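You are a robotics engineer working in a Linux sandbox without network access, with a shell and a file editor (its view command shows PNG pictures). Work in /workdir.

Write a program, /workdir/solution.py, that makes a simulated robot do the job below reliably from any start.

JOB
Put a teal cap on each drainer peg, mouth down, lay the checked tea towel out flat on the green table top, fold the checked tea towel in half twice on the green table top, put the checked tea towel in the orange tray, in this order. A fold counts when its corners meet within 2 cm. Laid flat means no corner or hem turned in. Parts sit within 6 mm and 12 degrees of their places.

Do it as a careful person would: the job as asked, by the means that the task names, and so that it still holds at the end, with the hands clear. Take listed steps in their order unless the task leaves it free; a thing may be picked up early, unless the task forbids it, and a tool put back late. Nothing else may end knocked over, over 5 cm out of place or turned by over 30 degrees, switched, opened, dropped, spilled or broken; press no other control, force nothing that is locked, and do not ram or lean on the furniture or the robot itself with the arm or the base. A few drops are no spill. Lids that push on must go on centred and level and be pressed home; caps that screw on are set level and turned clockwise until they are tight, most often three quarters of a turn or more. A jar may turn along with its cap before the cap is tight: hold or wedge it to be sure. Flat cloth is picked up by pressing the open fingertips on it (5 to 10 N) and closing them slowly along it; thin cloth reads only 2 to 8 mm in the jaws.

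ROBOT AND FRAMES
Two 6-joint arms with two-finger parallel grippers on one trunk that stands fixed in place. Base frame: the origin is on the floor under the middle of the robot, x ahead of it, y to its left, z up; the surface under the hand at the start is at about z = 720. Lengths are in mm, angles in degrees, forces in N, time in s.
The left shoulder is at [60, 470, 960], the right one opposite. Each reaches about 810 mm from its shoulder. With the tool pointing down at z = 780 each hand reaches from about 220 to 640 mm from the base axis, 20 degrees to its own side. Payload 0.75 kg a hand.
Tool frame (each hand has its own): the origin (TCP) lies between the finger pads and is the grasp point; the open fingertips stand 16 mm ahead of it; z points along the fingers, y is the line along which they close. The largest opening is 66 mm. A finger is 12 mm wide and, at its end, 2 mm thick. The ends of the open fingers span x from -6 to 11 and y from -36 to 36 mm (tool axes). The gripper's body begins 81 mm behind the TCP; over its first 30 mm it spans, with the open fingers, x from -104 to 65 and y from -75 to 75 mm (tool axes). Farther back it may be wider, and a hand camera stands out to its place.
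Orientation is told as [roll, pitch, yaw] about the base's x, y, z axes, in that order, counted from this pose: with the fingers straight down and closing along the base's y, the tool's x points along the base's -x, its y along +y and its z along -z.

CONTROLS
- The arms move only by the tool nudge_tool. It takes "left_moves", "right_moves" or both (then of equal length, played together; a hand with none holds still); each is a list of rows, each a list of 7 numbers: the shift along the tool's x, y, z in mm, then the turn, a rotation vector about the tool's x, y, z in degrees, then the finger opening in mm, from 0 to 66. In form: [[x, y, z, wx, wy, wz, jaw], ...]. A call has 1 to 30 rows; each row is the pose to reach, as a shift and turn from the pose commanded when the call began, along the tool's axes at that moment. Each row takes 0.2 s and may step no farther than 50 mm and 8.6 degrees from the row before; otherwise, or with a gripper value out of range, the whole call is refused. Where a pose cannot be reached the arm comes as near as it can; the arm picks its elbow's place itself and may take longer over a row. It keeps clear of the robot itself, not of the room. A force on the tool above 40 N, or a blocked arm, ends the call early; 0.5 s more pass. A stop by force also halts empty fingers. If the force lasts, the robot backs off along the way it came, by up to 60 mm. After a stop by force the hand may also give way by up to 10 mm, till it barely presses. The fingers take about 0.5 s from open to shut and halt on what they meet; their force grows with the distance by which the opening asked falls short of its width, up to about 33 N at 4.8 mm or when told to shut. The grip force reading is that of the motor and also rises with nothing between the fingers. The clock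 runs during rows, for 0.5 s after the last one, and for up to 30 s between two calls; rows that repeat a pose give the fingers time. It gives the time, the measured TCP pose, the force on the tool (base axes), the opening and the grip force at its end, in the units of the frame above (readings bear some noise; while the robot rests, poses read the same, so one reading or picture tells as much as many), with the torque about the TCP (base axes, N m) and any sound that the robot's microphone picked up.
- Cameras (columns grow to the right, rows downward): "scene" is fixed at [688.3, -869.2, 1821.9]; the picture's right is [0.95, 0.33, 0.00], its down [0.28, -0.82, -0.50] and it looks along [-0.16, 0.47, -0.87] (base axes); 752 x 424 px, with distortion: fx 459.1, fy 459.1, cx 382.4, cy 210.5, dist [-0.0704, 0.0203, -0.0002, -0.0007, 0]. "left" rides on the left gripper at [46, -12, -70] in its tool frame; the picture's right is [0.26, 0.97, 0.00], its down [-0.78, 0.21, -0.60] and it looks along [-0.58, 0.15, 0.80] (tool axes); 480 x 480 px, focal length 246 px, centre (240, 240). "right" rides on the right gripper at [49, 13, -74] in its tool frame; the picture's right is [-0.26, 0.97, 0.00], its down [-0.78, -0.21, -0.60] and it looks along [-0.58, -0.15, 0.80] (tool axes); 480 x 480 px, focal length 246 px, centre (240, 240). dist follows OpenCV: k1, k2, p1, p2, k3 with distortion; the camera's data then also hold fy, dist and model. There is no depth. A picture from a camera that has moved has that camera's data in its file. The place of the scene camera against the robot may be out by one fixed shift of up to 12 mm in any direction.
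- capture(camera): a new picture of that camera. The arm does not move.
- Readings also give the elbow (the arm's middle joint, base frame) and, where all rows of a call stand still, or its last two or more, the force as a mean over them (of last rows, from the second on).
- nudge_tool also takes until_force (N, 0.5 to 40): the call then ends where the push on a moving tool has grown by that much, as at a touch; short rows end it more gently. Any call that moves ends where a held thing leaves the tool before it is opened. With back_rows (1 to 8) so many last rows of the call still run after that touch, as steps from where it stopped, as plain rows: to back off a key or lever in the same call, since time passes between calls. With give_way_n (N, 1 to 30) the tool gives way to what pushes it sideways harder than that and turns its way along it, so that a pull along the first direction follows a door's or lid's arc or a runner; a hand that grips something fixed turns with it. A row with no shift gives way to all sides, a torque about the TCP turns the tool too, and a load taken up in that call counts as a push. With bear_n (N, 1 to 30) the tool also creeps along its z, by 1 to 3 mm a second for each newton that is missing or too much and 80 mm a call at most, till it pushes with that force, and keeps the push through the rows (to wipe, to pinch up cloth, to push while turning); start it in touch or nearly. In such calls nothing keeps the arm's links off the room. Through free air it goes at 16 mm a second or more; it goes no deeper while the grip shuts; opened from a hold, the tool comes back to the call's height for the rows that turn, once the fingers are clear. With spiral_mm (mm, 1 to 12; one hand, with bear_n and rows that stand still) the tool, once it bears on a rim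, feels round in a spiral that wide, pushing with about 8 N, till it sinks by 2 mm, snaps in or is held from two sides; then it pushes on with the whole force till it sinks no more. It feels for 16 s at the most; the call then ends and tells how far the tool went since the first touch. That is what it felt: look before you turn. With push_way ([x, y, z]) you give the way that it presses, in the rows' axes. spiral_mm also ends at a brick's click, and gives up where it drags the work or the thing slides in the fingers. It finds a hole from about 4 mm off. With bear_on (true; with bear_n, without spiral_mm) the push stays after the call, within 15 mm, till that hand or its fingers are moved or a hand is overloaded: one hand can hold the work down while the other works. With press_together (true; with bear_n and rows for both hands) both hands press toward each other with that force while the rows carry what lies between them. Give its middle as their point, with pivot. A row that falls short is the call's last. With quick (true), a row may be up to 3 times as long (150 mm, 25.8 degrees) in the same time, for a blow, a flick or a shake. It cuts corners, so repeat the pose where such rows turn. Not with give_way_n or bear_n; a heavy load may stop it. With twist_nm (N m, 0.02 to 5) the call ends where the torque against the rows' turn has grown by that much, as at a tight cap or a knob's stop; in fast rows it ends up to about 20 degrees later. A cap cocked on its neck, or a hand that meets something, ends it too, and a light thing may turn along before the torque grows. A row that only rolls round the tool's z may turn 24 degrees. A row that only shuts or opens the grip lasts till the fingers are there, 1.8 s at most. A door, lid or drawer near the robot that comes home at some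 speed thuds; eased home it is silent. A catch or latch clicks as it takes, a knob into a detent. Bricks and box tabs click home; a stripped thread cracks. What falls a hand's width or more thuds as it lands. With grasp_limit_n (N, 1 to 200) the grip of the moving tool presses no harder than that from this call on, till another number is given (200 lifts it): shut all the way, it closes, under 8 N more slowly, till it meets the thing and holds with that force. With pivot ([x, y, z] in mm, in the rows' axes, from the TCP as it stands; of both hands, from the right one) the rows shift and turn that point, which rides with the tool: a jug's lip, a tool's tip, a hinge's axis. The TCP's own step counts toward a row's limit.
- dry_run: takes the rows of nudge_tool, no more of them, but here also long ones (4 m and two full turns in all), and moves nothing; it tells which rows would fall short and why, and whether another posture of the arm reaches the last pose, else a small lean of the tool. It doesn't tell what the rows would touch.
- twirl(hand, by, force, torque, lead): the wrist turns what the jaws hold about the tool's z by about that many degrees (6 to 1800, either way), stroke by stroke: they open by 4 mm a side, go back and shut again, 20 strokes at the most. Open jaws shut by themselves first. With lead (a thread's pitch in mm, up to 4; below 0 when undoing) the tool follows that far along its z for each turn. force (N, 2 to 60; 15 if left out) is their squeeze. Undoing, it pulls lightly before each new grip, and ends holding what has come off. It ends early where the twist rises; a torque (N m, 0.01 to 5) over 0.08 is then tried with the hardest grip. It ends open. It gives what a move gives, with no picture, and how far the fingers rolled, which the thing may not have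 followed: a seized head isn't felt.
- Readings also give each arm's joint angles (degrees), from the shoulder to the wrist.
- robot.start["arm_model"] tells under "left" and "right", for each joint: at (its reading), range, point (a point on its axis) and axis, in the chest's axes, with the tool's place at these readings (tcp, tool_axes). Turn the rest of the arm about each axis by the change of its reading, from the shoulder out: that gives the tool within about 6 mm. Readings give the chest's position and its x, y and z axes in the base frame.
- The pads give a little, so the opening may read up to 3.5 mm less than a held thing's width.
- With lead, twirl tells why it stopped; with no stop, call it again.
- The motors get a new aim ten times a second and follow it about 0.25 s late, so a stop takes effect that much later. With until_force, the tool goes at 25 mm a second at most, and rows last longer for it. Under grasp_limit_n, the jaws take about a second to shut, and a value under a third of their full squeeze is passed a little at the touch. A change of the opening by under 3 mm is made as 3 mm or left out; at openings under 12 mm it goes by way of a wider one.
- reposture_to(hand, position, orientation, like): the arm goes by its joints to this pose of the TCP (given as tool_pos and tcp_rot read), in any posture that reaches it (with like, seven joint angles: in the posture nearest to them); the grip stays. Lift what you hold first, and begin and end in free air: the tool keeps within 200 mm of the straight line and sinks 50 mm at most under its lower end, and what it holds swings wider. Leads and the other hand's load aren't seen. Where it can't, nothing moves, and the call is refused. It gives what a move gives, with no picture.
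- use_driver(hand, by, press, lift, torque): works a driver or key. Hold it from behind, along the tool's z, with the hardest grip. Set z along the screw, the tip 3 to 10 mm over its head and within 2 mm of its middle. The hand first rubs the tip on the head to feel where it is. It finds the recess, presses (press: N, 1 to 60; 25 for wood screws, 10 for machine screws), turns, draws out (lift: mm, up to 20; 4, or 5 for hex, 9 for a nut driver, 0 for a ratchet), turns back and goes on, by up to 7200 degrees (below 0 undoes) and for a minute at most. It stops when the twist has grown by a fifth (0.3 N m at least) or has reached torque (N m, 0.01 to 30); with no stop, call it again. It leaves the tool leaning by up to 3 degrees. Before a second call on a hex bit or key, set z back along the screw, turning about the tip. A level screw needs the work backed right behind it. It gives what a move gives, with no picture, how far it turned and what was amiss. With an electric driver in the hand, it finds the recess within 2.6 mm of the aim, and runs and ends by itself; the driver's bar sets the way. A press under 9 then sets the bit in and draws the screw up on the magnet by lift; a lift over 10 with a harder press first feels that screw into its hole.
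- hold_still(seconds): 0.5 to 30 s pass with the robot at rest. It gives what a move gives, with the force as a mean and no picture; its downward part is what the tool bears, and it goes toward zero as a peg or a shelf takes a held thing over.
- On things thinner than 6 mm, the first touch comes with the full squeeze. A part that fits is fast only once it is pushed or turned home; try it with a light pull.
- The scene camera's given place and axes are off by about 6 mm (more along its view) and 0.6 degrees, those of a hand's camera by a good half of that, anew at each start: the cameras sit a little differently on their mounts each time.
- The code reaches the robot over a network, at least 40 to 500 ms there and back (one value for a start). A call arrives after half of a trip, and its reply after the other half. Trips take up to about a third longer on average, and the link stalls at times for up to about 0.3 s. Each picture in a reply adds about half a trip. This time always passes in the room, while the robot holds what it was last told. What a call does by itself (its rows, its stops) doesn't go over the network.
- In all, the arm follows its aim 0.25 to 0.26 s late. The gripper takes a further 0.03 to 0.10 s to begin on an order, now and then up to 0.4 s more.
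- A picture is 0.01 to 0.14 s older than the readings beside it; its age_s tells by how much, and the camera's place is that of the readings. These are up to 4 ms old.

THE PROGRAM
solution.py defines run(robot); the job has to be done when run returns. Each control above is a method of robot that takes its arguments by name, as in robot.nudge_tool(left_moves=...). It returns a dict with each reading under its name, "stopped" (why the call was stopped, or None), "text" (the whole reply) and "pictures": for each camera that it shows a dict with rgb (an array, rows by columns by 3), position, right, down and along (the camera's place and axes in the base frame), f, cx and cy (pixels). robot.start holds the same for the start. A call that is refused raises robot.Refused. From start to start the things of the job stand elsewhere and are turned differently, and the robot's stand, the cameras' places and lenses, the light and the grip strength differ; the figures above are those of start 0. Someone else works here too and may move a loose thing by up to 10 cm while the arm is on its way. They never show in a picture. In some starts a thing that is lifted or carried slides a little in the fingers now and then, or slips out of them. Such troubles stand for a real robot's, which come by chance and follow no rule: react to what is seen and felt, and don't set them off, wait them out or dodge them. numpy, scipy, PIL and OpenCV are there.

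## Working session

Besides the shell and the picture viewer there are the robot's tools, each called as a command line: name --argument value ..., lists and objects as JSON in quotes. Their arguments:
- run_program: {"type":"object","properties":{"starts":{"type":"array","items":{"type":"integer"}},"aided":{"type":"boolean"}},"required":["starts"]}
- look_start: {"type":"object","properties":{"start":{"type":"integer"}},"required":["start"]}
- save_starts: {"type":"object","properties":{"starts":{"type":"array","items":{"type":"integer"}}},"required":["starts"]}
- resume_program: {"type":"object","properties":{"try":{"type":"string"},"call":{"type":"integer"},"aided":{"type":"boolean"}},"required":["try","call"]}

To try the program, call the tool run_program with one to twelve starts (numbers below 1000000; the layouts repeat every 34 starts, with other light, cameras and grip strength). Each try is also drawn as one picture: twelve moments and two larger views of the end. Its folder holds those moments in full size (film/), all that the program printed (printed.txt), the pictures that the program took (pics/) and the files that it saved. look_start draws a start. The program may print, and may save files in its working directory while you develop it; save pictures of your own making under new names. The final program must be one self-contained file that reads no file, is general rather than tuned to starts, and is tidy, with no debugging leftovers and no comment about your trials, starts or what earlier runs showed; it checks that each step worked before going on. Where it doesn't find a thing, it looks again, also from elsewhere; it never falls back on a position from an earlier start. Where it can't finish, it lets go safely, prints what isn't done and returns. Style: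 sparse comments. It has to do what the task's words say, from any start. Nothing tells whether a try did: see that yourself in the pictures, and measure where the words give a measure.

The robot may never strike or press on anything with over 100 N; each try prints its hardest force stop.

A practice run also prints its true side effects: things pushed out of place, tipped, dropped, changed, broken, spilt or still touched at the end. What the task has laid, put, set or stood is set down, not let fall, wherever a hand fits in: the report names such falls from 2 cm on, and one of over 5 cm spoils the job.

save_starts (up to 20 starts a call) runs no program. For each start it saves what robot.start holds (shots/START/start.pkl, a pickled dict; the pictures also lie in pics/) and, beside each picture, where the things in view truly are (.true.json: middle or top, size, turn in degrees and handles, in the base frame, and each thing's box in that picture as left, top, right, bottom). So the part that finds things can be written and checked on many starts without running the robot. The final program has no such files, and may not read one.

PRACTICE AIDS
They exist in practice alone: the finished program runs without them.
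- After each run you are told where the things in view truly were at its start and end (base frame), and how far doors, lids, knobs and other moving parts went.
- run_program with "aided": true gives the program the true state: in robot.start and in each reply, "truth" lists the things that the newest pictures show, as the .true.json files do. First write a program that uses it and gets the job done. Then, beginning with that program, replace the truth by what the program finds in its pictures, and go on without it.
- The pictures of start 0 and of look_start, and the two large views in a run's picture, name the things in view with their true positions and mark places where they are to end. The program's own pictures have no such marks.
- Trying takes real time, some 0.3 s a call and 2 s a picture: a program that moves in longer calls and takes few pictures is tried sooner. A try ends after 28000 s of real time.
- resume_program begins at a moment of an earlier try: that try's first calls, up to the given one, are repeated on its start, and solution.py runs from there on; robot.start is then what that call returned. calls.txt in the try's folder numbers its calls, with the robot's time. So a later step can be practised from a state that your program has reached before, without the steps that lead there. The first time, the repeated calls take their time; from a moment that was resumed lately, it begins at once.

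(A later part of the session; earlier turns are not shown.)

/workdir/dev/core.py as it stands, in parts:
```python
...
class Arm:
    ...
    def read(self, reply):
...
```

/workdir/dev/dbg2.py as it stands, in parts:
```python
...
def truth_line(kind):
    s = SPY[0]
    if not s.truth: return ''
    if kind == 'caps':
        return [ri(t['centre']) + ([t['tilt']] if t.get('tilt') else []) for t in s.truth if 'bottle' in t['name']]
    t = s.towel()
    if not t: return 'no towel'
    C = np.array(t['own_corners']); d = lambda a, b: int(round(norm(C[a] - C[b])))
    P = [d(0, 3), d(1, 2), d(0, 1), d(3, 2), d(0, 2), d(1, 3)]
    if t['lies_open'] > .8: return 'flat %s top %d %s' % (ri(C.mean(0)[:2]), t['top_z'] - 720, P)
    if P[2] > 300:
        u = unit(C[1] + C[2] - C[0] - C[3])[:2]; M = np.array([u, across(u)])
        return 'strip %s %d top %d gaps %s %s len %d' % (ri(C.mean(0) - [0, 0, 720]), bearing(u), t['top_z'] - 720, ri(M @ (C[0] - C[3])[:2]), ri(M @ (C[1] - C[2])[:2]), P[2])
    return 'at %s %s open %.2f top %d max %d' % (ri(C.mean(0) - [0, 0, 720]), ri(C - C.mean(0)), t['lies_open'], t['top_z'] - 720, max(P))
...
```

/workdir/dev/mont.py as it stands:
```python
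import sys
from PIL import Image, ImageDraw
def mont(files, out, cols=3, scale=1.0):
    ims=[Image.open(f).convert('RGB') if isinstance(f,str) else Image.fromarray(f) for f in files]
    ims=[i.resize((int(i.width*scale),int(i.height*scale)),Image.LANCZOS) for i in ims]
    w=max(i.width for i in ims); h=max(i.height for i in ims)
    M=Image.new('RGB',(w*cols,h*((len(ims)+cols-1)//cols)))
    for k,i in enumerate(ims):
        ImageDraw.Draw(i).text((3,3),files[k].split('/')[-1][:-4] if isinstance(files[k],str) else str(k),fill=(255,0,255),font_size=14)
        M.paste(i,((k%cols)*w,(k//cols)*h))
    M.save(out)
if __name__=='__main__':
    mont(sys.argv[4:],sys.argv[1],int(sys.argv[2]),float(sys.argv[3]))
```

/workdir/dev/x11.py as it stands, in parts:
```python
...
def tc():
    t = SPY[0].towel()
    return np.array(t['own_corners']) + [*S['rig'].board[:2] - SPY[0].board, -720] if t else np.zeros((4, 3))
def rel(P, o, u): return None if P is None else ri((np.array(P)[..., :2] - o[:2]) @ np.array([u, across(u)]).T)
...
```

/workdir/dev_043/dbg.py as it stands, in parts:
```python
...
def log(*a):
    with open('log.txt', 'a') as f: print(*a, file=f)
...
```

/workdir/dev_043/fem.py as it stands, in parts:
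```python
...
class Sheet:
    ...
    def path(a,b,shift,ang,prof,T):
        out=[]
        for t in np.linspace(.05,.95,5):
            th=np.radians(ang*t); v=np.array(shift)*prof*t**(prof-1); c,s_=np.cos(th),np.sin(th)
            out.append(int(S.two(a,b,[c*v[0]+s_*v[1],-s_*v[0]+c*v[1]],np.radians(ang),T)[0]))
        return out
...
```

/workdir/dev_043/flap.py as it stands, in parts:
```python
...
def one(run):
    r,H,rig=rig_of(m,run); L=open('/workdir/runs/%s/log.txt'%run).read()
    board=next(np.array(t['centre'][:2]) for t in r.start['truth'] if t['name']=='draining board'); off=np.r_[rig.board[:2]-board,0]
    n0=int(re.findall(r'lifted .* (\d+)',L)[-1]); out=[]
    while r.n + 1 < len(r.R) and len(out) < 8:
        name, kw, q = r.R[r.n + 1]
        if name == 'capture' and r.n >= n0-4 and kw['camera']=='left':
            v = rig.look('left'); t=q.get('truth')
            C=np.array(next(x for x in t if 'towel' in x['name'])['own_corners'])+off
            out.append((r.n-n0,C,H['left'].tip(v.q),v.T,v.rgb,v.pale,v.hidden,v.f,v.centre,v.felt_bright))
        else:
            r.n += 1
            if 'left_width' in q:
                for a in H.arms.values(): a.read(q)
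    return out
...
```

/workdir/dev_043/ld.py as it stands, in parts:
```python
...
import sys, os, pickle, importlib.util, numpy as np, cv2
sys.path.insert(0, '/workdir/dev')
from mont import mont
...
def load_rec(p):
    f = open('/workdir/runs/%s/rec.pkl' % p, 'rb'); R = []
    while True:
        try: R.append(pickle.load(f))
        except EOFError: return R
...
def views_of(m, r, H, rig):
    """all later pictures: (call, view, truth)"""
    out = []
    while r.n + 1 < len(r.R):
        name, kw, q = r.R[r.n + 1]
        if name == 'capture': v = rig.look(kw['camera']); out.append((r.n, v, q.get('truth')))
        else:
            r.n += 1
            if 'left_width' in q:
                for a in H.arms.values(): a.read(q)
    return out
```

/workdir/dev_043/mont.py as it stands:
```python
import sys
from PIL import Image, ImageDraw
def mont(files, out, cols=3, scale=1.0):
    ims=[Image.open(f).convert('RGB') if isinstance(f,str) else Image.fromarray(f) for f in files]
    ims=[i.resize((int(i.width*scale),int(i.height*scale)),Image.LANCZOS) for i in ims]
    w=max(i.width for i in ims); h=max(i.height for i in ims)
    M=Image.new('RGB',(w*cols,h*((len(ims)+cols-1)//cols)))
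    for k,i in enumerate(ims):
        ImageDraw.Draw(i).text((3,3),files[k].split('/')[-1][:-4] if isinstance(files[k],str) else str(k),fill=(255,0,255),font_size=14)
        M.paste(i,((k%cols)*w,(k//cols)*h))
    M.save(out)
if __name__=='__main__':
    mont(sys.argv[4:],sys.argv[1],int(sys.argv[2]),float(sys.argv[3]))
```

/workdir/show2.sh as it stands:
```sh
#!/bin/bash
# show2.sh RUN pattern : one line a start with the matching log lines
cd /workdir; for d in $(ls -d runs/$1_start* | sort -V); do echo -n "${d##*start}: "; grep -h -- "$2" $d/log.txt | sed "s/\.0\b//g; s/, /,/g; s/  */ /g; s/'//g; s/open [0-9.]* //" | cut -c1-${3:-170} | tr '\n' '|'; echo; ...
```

```bash
cd /workdir; ./show2.sh 045 "lifted\|low was\| down \|laid\|taken\|  rim\|  end\|TROUBLE\|MOVED" 62; grep -c FOUND runs/045_*/log.txt | tr '\n' ' '
```

```text
200:  lifted [[2,-2,53],[14,-8,63]] flap 29.6 [27,10,-22] 125| low was [-6,-2] found [-3,-1] u -23| down [[-2,-13,29],[-20,-13,34],[-14,0,1]] tip [-35,-35] swing| laid [[2,-7,2],[-11,-2,4],[-14,0,1]]| taken [[-1,-3,5],[-12,0,4],[-14,0,1]] 3.2 [-130,585]| rim [[-7,2,5],[-11,0,4],[-15,0,1]] 3.2 [-72,252]| end [[-8,4,9],[-9,1,8],[-15,2,5]] 65.9 [-72,88] 1.03005303879|
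201:  lifted [[10,-1,57],[22,-5,65]] flap 23.3 [25,6,-23] 132| low was [-1,2] found [2,1] u -18| down [[-1,-15,35],[-22,-11,35],[-13,2,1]] tip [-28,-31] swing| laid [[3,-4,4],[-11,1,4],[-13,2,1]]| taken [[-1,1,3],[-11,1,4],[-12,1,1]] 3.1 [-80,545]| rim [[-7,5,6],[-11,1,4],[-13,2,1]] 3.1 [-79,235]| end [[-9,6,10],[-10,0,8],[-13,2,5]] 66.1 [-78,88] 1.049922082|
202:  lifted [[2,-2,55],[14,-6,64]] flap 31.3 [29,6,-22] 122| low was [-4,1] found [-4,0] u -23| down [[-2,-12,26],[-20,-12,30],[-14,-1,1]] tip [-38,-32] swin| laid [[2,-1,5],[-11,0,4],[-14,-1,1]]| taken [[-3,5,5],[-11,1,4],[-14,-2,1]] 8.8 [-131,593]| rim [[-5,8,5],[-10,1,4],[-13,-2,1]] 8.8 [-75,237]| end [[-12,13,9],[-10,4,7],[-15,-1,5]] 66 [-78,89] 1.042478880|
203:  lifted [[9,-3,53],[20,-7,65]] flap 27.4 [23,7,-19] 124| low was [-5,-6] found [-7,2] u -20| down [[-1,-16,29],[-22,-14,34],[-14,-1,1]] tip [-38,-30] swin| laid [[-2,-6,3],[-19,-3,5],[-14,-1,1]]| taken [[-2,-2,3],[-17,0,5],[-13,0,1]] 6.8 [-135,586]| rim [[-2,1,3],[-16,0,5],[-13,1,1]] 6.8 [-61,251]| end [[-9,7,10],[-9,-2,8],[-12,1,5]] 65.9 [-68,93] 1.020579872|
204:  lifted [[1,-7,54],[14,-11,62]] flap 29.7 [32,6,-18] 133| low was [1,-6] found [0,-1] u -19| down [[-5,-14,24],[-20,-18,30],[-13,-1,1]] tip [-32,-35] swin| laid [[2,-10,2],[-12,-7,4],[-13,-1,1]]| taken [[1,-8,4],[-12,-7,4],[-14,-1,1]] 3.2 [-130,603]| rim [[-4,-5,4],[-12,-8,4],[-13,-2,1]] 3.2 [-82,266]| end [[-6,-3,10],[-7,-10,8],[-9,-2,5]] 65.9 [-79,101] 1.048876|
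205:  lifted [[6,-4,59],[19,-7,66]] flap 28.9 [28,2,-22] 138| low was [0,-6] found [-3,5] u -20| down [[-4,-12,27],[-22,-13,33],[-14,-1,1]] tip [-35,-28] swin| laid [[-2,-3,3],[-20,-1,5],[-14,-1,1]]| taken [[-1,-1,3],[-19,0,5],[-14,0,1]] 8.6 [-85,540]| rim [[0,-2,2],[-19,-1,4],[-14,-1,1]] 8.6 [-84,246]| end [[-2,2,8],[-8,-3,7],[-17,0,5]] 66.1 [-85,87] 1.0408180003|
206:  lifted [[4,-4,55],[18,-8,65]] flap 26.6 [28,8,-19] 149| low was [0,-1] found [-1,-2] u -17| down [[-5,-13,22],[-25,-15,28],[-12,-1,1]] tip [-34,-32] swin| laid [[-1,-8,3],[-17,-6,5],[-13,-3,1]]| taken [[-1,-5,5],[-16,-3,5],[-12,-1,1]] 2.3 [-83,552]| rim [[-5,-3,4],[-16,-4,4],[-13,-2,1]] 2.3 [-78,253]| end [[-8,1,9],[-12,-5,8],[-12,0,5]] 65.8 [-77,107] 0.95851217|
207:  lifted [[10,-3,61],[24,-6,67]] flap 18.7 [18,4,-27] 131| low was [-7,-1] found [-6,2] u -18| down [[-7,-14,36],[-27,-10,35],[-12,2,1]] tip [-34,-30] swing| laid [[-2,-4,3],[-19,2,3],[-12,2,1]]| taken [[-3,-3,3],[-18,3,3],[-13,1,1]] 2.8 [-81,536]| rim [[-7,0,6],[-19,2,3],[-13,2,1]] 2.8 [-72,247]| end [[-12,6,10],[-16,1,8],[-14,2,5]] 66 [-73,101] 1.063762747|
208:  lifted [[5,-2,61],[18,-7,67]] flap 27.6 [32,4,-27] 149| low was [1,-3] found [2,-2] u -22| down [[-1,-13,36],[-18,-12,34],[-13,0,1]] tip [-29,-35] swing| laid [[-1,2,5],[-18,1,5],[-13,0,1]]| taken [[-1,4,3],[-18,3,3],[-13,0,1]] 8.8 [-83,547]| rim [[1,6,3],[-17,4,4],[-13,1,1]] 6.4 [-77,247]| end [[4,9,6],[-2,4,6],[-17,3,5]] 66 [-75,95] 1.05724225606255|
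209:  lifted [[3,0,52],[15,-4,64]] flap 29.7 [26,9,-20] 126| low was [-4,3] found [-5,1] u -21| down [[-6,-11,21],[-21,-11,30],[-13,-1,1]] tip [-38,-31] swin| laid [[1,-2,5],[-12,0,4],[-13,-1,1]]| taken [[-1,2,4],[-10,2,4],[-12,0,1]] 3.6 [-136,594]| rim [[-6,5,5],[-11,0,4],[-12,-1,1]] 3.6 [-80,244]| end [[-10,10,9],[-12,5,8],[-9,0,5]] 66 [-91,92] 1.04186373950|
210:  lifted [[5,-7,55],[18,-11,61]] flap 29.6 [27,5,-21] 124| low was [-5,-1] found [-3,2] u -20| down [[-2,-15,26],[-22,-14,27],[-13,1,1]] tip [-37,-30] swing| laid [[-3,-4,3],[-20,-4,4],[-13,1,1]]| taken [[-3,-2,3],[-20,-4,5],[-13,-1,1]] 3.6 [-130,583]| rim [[-6,0,3],[-23,-2,4],[-13,0,1]] 3.6 [-75,234]| end [[-7,1,7],[-23,-3,8],[-13,0,5]] 66 [-83,79] 1.02826913087|
211:  lifted [[5,-1,52],[17,-5,65]] flap 29.9 [26,10,-19] 147| low was [-6,-1] found [-7,0] u -19| down [[1,-19,28],[-20,-14,32],[-13,0,1]] tip [-40,-33] swing | laid [[1,-5,3],[-12,-2,4],[-12,-1,1]]| taken [[0,-2,4],[-11,-1,4],[-12,-1,1]] 3 [-80,536]| rim [[-5,2,5],[-10,-1,4],[-12,0,1]] 3 [-74,248]| end [[-9,6,10],[-10,0,8],[-14,2,5]] 66 [-71,90] 1.05687317166|
runs/045_start200/log.txt:1 runs/045_start201/log.txt:1 runs/045_start202/log.txt:1 runs/045_start203/log.txt:1 runs/045_start204/log.txt:1 runs/045_start205/log.txt:1 runs/045_start206/log.txt:1 runs/045_start207/log.txt:1 runs/045_start208/log.txt:1 runs/045_start209/log.txt:1 runs/045_start210/log.txt:1 runs/045_start211/log.txt:1 
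```

```bash
cd /workdir && python3 - <<'EOF'
import cv2, numpy as np, glob
rows=[]
for grp in ((200,201,202,204,209,211),(203,205,206,207,208,210)):
    for k in (0,1):
        T=[]
        for s in grp:
            im=cv2.imread('runs/045_start%d/strip.jpg'%s); n=im.shape[1]//240
            idx=[n-8,n-7][k]
            t=im[:,idx*240:(idx+1)*240].copy(); cv2.putText(t,str(s),(3,14),0,.5,(255,0,255),1); T.append(t)
        rows.append(np.hstack(T))
cv2.imwrite('v/m.png',np.vstack(rows))
EOF
python3 dev/pics.py ls 045_start200 045_start203 | cut -c1-900; ./show2.sh 045 " open \[\|high g" 80
```

```text
045_start200 22s 23l 24r 26s 27l 28r 35s 36l 37r 39s 40l 41r 43s 44l 45r 47s 48l 49r 51s 52l 53r 66s 67l 68r 70s 71l 72r 74s 75l 76r 78s 79l 80r 87s 88l 89r 91l 92r 97r 99r 102r 110l 113l 115l 117l 120l 123l 125l 128l 129r 131l 140l 142l 144l 148s 149l 150r 152r 153s 155s 156l 157r 159s 160l 161r 168s 169l 170r 173r 178r 180r 183r 184s 187r 189r 193r 194s 195r
045_start203 22s 23l 24r 26s 27l 28r 35s 36l 37r 39s 40l 41r 43s 44l 45r 47s 48l 49r 51s 52l 53r 64s 65l 66r 68s 69l 70r 72s 73l 74r 76s 77l 78r 85s 86l 87r 89l 90r 96r 98r 101r 109l 112l 114l 116l 119l 122l 124l 127l 128r 130l 136l 138l 140l 144s 145l 146r 148r 149s 151s 152l 153r 155s 156l 157r 165s 166l 167r 170r 175r 177r 180r 181s 184r 186r 190r 191s 192r
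200:  high guess [0,-6] found [-6,-2] end [-15,-153]| open [[-1,-10,24],[-18,-9,30],[-14,0,1]]|
201:  high guess [2,1] found [-1,2] end [-2,-151]| open [[1,-9,27],[-18,-7,30],[-13,2,1]]|
202:  high guess [-1,0] found [-4,1] end [-13,-152]| open [[0,-5,22],[-17,-6,26],[-14,-1,1]]|
203:  high guess [1,0] found [-5,-6] end [-14,-154]| open [[0,-9,19],[-17,-9,28],[-14,-1,1]]|
204:  high guess [9,1] found [1,-6] end [-3,-156]| open [[3,-13,18],[-12,-14,23],[-13,-1,1]]|
205:  high guess [6,6] found [0,-6] end [-8,-146]| open [[0,-8,23],[-19,-8,28],[-14,-1,1]]|
206:  high guess [5,3] found [0,-1] end [3,-154]| open [[-1,-10,16],[-19,-11,22],[-13,-1,1]]|
207:  high guess [-7,5] found [-7,-2] end [-6,-150]| open [[-4,-10,27],[-26,-7,31],[-12,1,1]]|
208:  high guess [9,1] found [1,-3] end [-4,-154]| open [[2,-7,30],[-16,-6,30],[-13,0,1]]|
209:  high guess [1,-2] found [-4,3] end [-10,-150]| open [[-1,-7,18],[-16,-7,26],[-13,-1,1]]|
210:  high guess [-3,-6] found [-5,-1] end [-7,-150]| open [[0,-9,17],[-18,-11,23],[-13,1,1]]|
211:  high guess [1,-7] found [-6,-1] end [-7,-154]| open [[-2,-10,25],[-18,-9,29],[-13,0,1]]|
```

View /workdir/v/m.png

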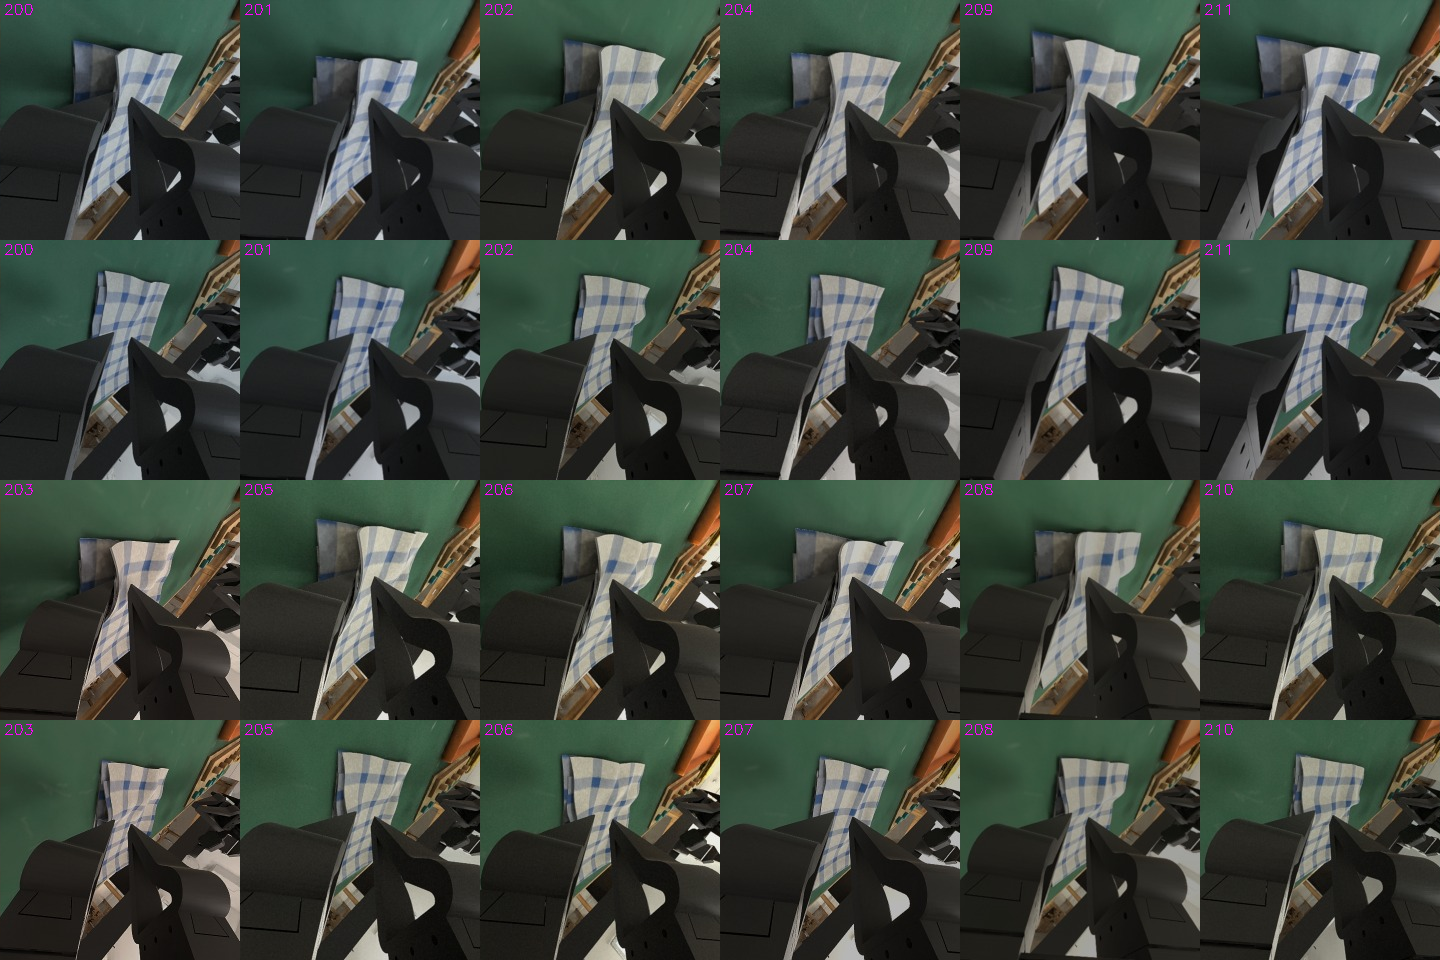

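```bash
cd /workdir && python3 - <<'EOF'
import sys; sys.path.insert(0,'dev')
from ld import *
T=[]
for s in (200,201,202,204,209,211,203,205,206,207,208,210):
    R=load_rec('045_start%d'%s); caps=[(n,r[1]['camera']) for n,r in enumerate(R) if r[0]=='capture']
    # first scene,left,right triple with packet
    for i,(n,c) in enumerate(caps):
        t=[t for t in R[n][2].get('truth') or [] if 'towel' in t['name']]
        if c=='scene' and t and t[0]['lies_open']<.33: break
    n=caps[i-1][0]; im=R[n][2]['pictures']['left']['rgb']
    im=np.clip(im*(225/np.percentile(im,98)),0,255).astype(np.uint8)[40:360,100:420,::-1]; im=cv2.resize(im,(360,360)); cv2.putText(im,'%d:%d'%(s,n),(3,14),0,.5,(255,0,255),1); T.append(im)
cv2.imwrite('v/m.png',np.vstack([np.hstack(T[i:i+3]+T[i+6:i+9][:0]) for i in (0,3,6,9)][:0] or [np.hstack(T[i:i+4]) for i in (0,4,8)]))
EOF
```

```text
(no output)
```

View /workdir/v/m.png

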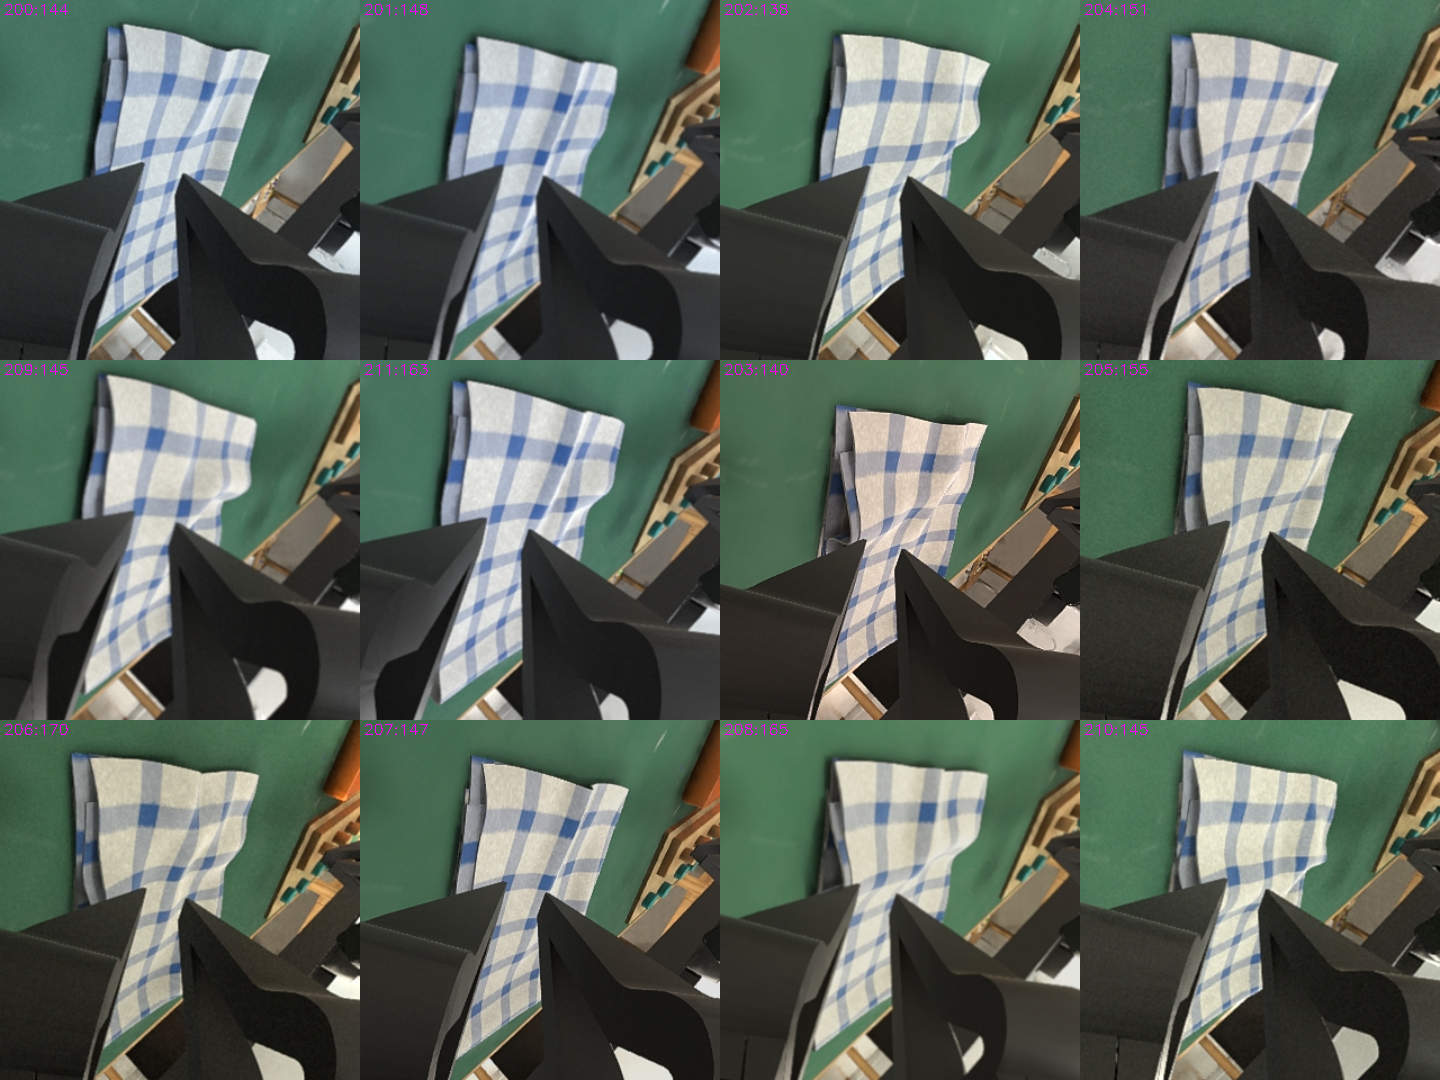

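```bash
cd /workdir && python3 - <<'EOF'
import cv2, numpy as np, glob
rows=[]
for s in (200,201,210,202,203,205,208):
    im=cv2.imread('runs/045_start%d/strip.jpg'%s); n=im.shape[1]//240
    t=im[:,(n-6)*240:].copy(); cv2.putText(t,str(s),(3,14),0,.5,(255,0,255),1); rows.append(t)
cv2.imwrite('v/m.png',np.vstack(rows))
EOF
./show2.sh 045 "PACKET\|scoop" 64 | cut -d'|' -f3-
```

```text
PACKET [0,-1] 69 [[2,-3,3],[-11,0,4],[-14,0,1]]| scoop floor -0.8 miss [-0.6,-0.4,0] F [-7,-6,4] [[2,-3,3],[-11,| scoop floor -0.8 miss [-2.5,-1,-6.4] F [7,6,-5] [[2,-3,3],[-11,|
PACKET [-1,-2] 68 [[2,-1,2],[-11,1,4],[-12,1,1]]| scoop floor 1.5 miss [-0.1,0.8,1.2] F [-7,-7,4] [[2,-1,2],[-11,| scoop floor 1.5 miss [-0.5,0.3,-5.4] F [6,6,-6] [[2,-1,2],[-11,|
PACKET [-1,-2] 70 [[0,3,4],[-10,2,4],[-14,-1,1]]| scoop floor 1.2 miss [-0.2,-0.5,-0.3] F [-7,-8,4] [[0,2,4],[-10| scoop floor 1.2 miss [-3.1,-1.8,-9.6] F [6,6,-6] [[0,2,4],[-10,|
PACKET [-1,-2] 71 [[0,-4,3],[-17,-2,5],[-14,0,1]]| scoop floor 0.2 miss [0.3,-0,0.1] F [-7,-6,4] [[1,-4,3],[-17,-2| scoop floor 0.2 miss [-1.9,-0.5,-6.8] F [8,6,-4] [[1,-4,3],[-17|
PACKET [-1,-1] 70 [[2,-8,3],[-12,-7,4],[-13,-2,1]]| scoop floor -0.3 miss [-0.4,0,-0.9] F [-8,-7,5] [[1,-8,3],[-12,| scoop floor -0.3 miss [-1,-1.8,-7.7] F [8,6,-7] [[2,-8,3],[-12,|
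PACKET [-1,-4] 70 [[0,-1,3],[-19,2,5],[-13,0,1]]| scoop floor -1.5 miss [0.4,0.6,-0.2] F [-7,-5,4] [[0,-1,3],[-19| scoop floor -1.5 miss [-0.4,-1.2,-7.9] F [7,6,-6] [[0,-1,3],[-1|
PACKET [0,-1] 70 [[-1,-3,5],[-16,-3,5],[-13,0,1]]| scoop floor 1.5 miss [2.3,-1.1,-0.2] F [-9,-7,6] [[-1,-5,5],[-1| scoop floor 1.5 miss [0.6,-1.1,-7.5] F [8,6,-6] [[-1,-5,5],[-16|
PACKET [0,0] 68 [[-2,-3,3],[-18,3,3],[-12,2,1]]| scoop floor 1.5 miss [2,0.4,1.3] F [-7,-7,5] [[-3,-3,3],[-18,3,| scoop floor 1.5 miss [-0.7,-1.4,-7] F [7,6,-5] [[-3,-3,3],[-18,|
PACKET [0,0] 66 [[-1,4,3],[-18,3,3],[-13,0,1]]| scoop floor 1.3 miss [1,-0.5,0.3] F [-7,-7,5] [[-1,4,3],[-18,3,| scoop floor 1.3 miss [-1.8,-0.2,-6.4] F [6,7,-6] [[-1,4,3],[-17|
PACKET [0,1] 70 [[0,1,4],[-11,0,4],[-12,0,1]]| scoop floor 3.1 miss [0.5,-0.3,0.3] F [-6,-7,4] [[-1,2,4],[-11,| scoop floor 3.1 miss [-1,-1.5,-6.2] F [5,3,-4] [[-1,2,4],[-10,2|
PACKET [1,1] 68 [[-4,-1,3],[-19,-3,5],[-13,0,1]]| scoop floor 0.5 miss [0.1,0.3,-0.9] F [-5,-6,5] [[-4,-1,3],[-19| scoop floor 0.5 miss [-1.1,-1.7,-8.2] F [7,6,-6] [[-4,-1,3],[-2|
PACKET [-1,-2] 72 [[0,-2,4],[-10,-1,4],[-12,-1,1]]| scoop floor 1.4 miss [-0.8,-0.4,-1.6] F [-8,-7,5] [[0,-2,4],[-1| scoop floor 1.4 miss [-0.3,-0.5,-7] F [7,7,-6] [[0,-2,4],[-10,-|
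```

View /workdir/v/m.png

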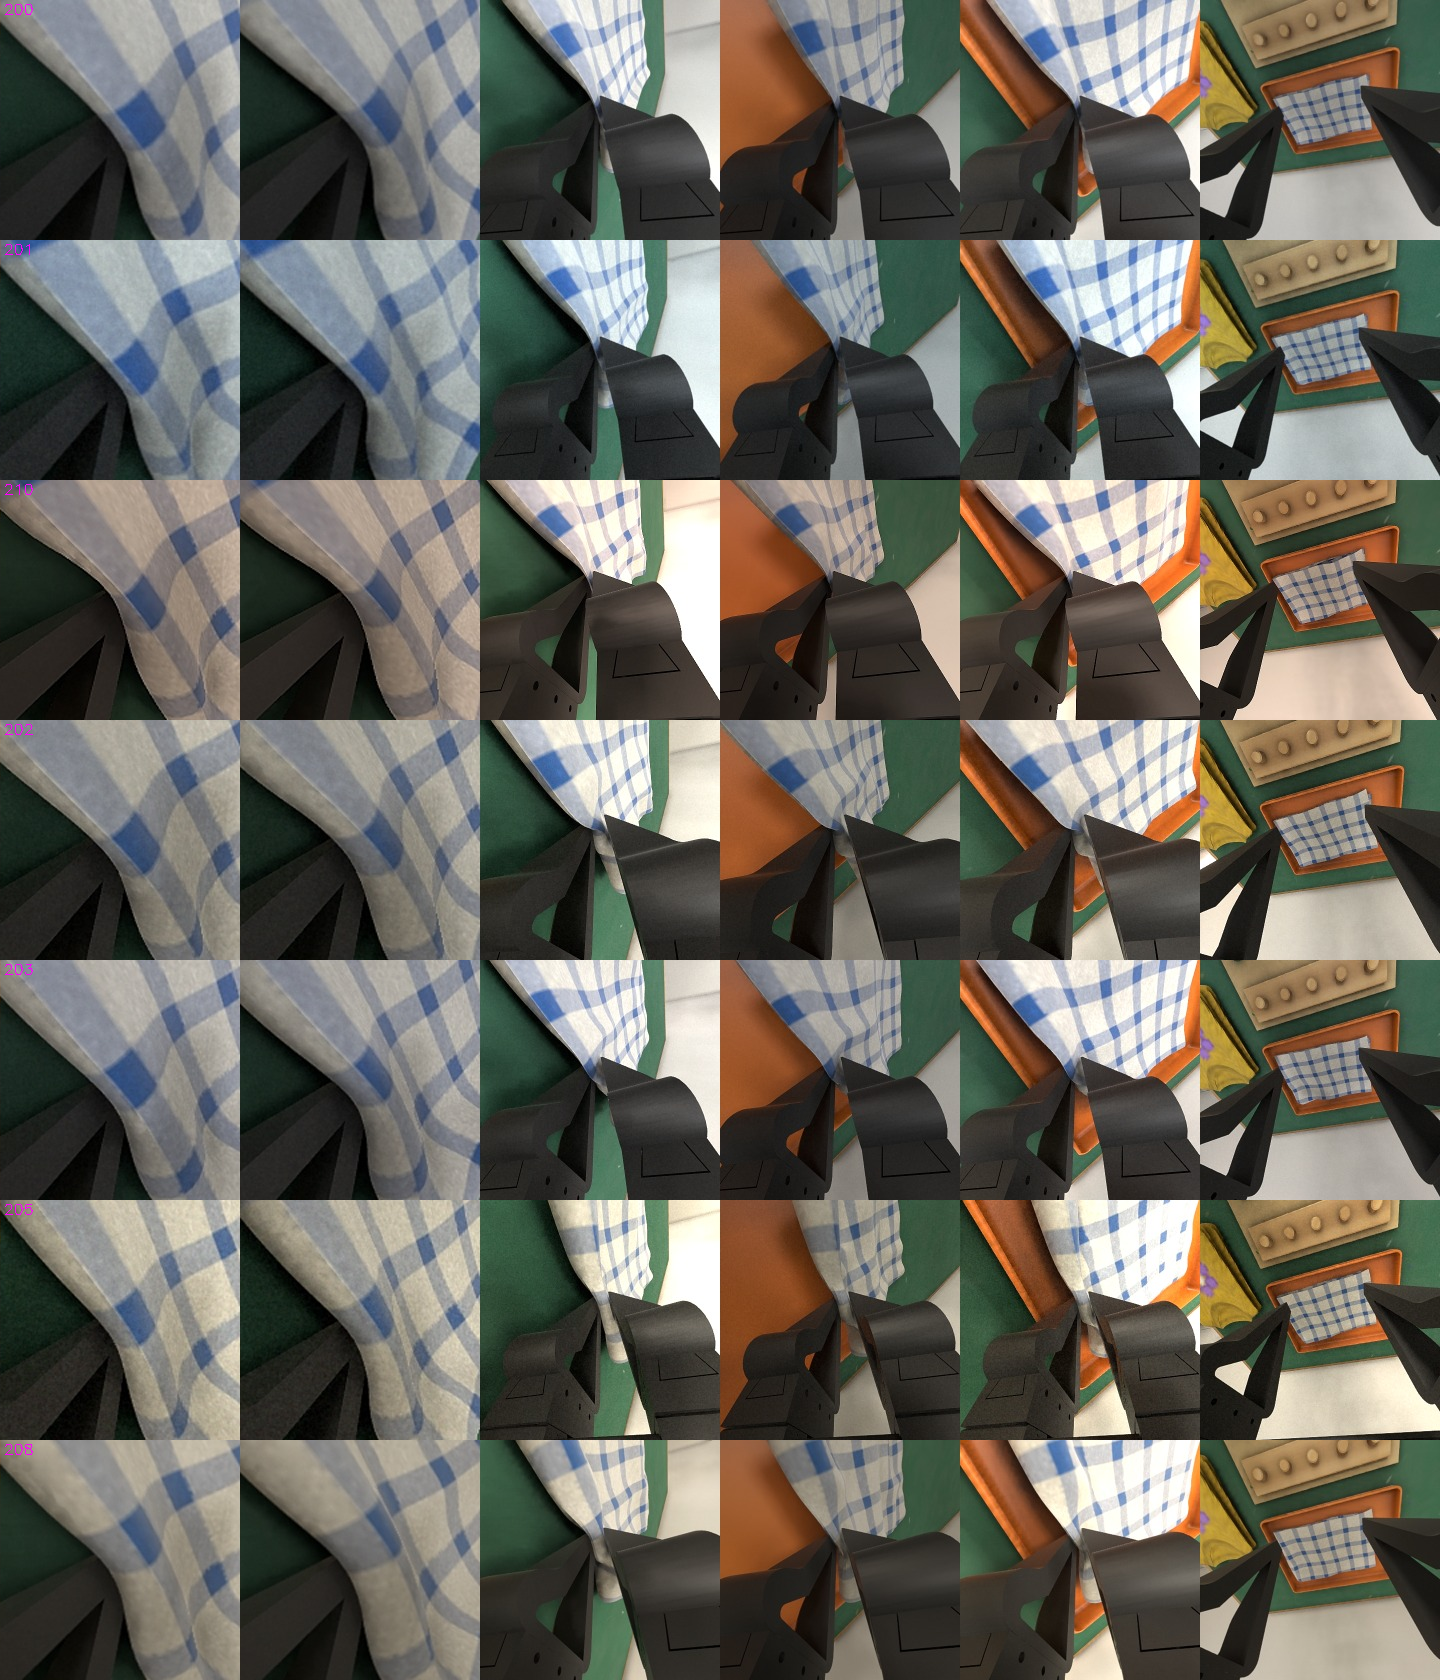

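```bash
cd /workdir && cat > dev/slack.py <<'EOF'
import sys,re; sys.path.insert(0,'/workdir/dev')
from ld import *
for run in sys.argv[1:]:
    R=load_rec(run); L=open('/workdir/runs/%s/log.txt'%run).read(); n0=int(re.findall(r'lifted.* (\d+)\n',L)[-1]); ub=float(re.findall(r'low was.* u (-?\d+)',L)[-1])
    u=np.array([np.cos(np.radians(ub)),np.sin(np.radians(ub))]); out=[]; far=None
    for n in range(n0,min(n0+26,len(R))):
        t=[t for t in R[n][2].get('truth') or [] if 'towel' in t['name']]
        if R[n][0]=='capture' and t and R[n][1]['camera']=='left':
            t=t[0]; C=np.array(t['own_corners'])
            if far is None: far=np.argmax(C[:,:2]@u); continue
            if len(out)==0: F0=C[far,:2]
            out.append('%d/%d/%d'%((C[far,:2]-F0)@u,(np.array(t['centre'][:2])-C[far,:2])@u,t['top_z']-720))
    print(run[9:], re.findall(r'laid (.*)',L)[-1].replace(' ',''), ' '.join(out[:7]))
print(t)
EOF
python3 dev/slack.py 045_start{200,201,202,204,209,211,203,205,206,207,208,210} 043_start{34,35,36,37,38,39,40,41}
```

```text
200 [[2,-7,2],[-11,-2,4],[-14,0,1]] 0/-128/156 0/-116/56 0/-112/35 0/-112/31 0/-112/30 0/-112/30
201 [[3,-4,4],[-11,1,4],[-13,2,1]] 0/-131/159 0/-115/56 0/-114/35 0/-114/35 0/-114/35 0/-114/35
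202 [[2,-1,5],[-11,0,4],[-14,-1,1]] 0/-125/159 0/-112/53 0/-111/31 0/-111/29 0/-111/29 0/-111/29
204 [[2,-10,2],[-12,-7,4],[-13,-1,1]] 0/-126/160 0/-114/56 -1/-112/31 -1/-111/29 -1/-111/29 -1/-111/29
209 [[1,-2,5],[-12,0,4],[-13,-1,1]] 0/-125/145 0/-113/53 0/-112/35 0/-111/35 0/-111/35 0/-111/35
211 [[1,-5,3],[-12,-2,4],[-12,-1,1]] 0/-128/154 0/-114/53 0/-113/34 0/-113/33 0/-112/33 0/-112/33
203 [[-2,-6,3],[-19,-3,5],[-14,-1,1]] 0/-123/158 0/-111/54 0/-110/36 0/-110/36 0/-110/36 0/-110/36
205 [[-2,-3,3],[-20,-1,5],[-14,-1,1]] 0/-125/158 0/-113/57 0/-112/35 0/-111/35 0/-111/35 0/-111/35
206 [[-1,-8,3],[-17,-6,5],[-13,-3,1]] 0/-127/154 0/-113/53 0/-113/43 1/-113/43 -3/-106/42
207 [[-2,-4,3],[-19,2,3],[-12,2,1]] 0/-134/154 0/-118/57 0/-116/36 0/-116/31 0/-116/30 0/-116/30
208 [[-1,2,5],[-18,1,5],[-13,0,1]] 0/-122/163 0/-108/58 0/-107/36 0/-106/34 0/-106/34 0/-106/34
210 [[-3,-4,3],[-20,-4,4],[-13,1,1]] 0/-128/153 0/-113/51 0/-112/34 0/-112/34 0/-112/34
34 [[3,-6,2],[-14,-2,4],[-14,0,1]] 0/-130/158 0/-115/57 0/-112/30 0/-112/28 0/-111/28
35 [[6,-1,1],[-12,0,4],[-14,-1,1]] 0/-122/158 0/-109/54 0/-108/33 0/-107/34 0/-108/34
36 [[4,3,5],[-10,4,3],[-14,1,1]] 0/-126/155 0/-111/54 0/-109/33 0/-109/33 0/-109/33
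37 [[6,-1,4],[-7,-1,3],[-11,1,1]] 0/-131/157 0/-112/56 0/-110/35 0/-110/35 0/-110/35
38 [[4,3,3],[-6,1,3],[-12,-2,1]] 0/-124/157 0/-111/55 0/-108/31 0/-108/29 0/-108/29
39 [[6,-3,1],[-9,2,4],[-13,-3,1]] 0/-128/168 0/-111/55 0/-111/32 0/-111/28 0/-111/28
40 [[4,-3,3],[-13,0,4],[-12,1,1]] 0/-133/159 0/-112/53 0/-111/41 0/-111/41 0/-111/41
41 [[3,1,2],[-13,2,3],[-12,1,1]] 0/-118/159 0/-107/57 0/-105/32 0/-105/30 0/-106/30
[{'name': 'checked tea towel', 'centre': [420.0, 88.0, 726.0], 'corners': [[489.0, -24.0, 721.0], [553.0, 119.0, 722.0], [340.0, 203.0, 723.0], [296.0, 47.0, 734.0]], 'top_z': 750.0, 'own_corners': [[550.0, 119.0, 721.0], [539.0, 126.0, 723.0], [553.0, 119.0, 722.0], [539.0, 125.0, 721.0]], 'lies_open': 0.27}]
```

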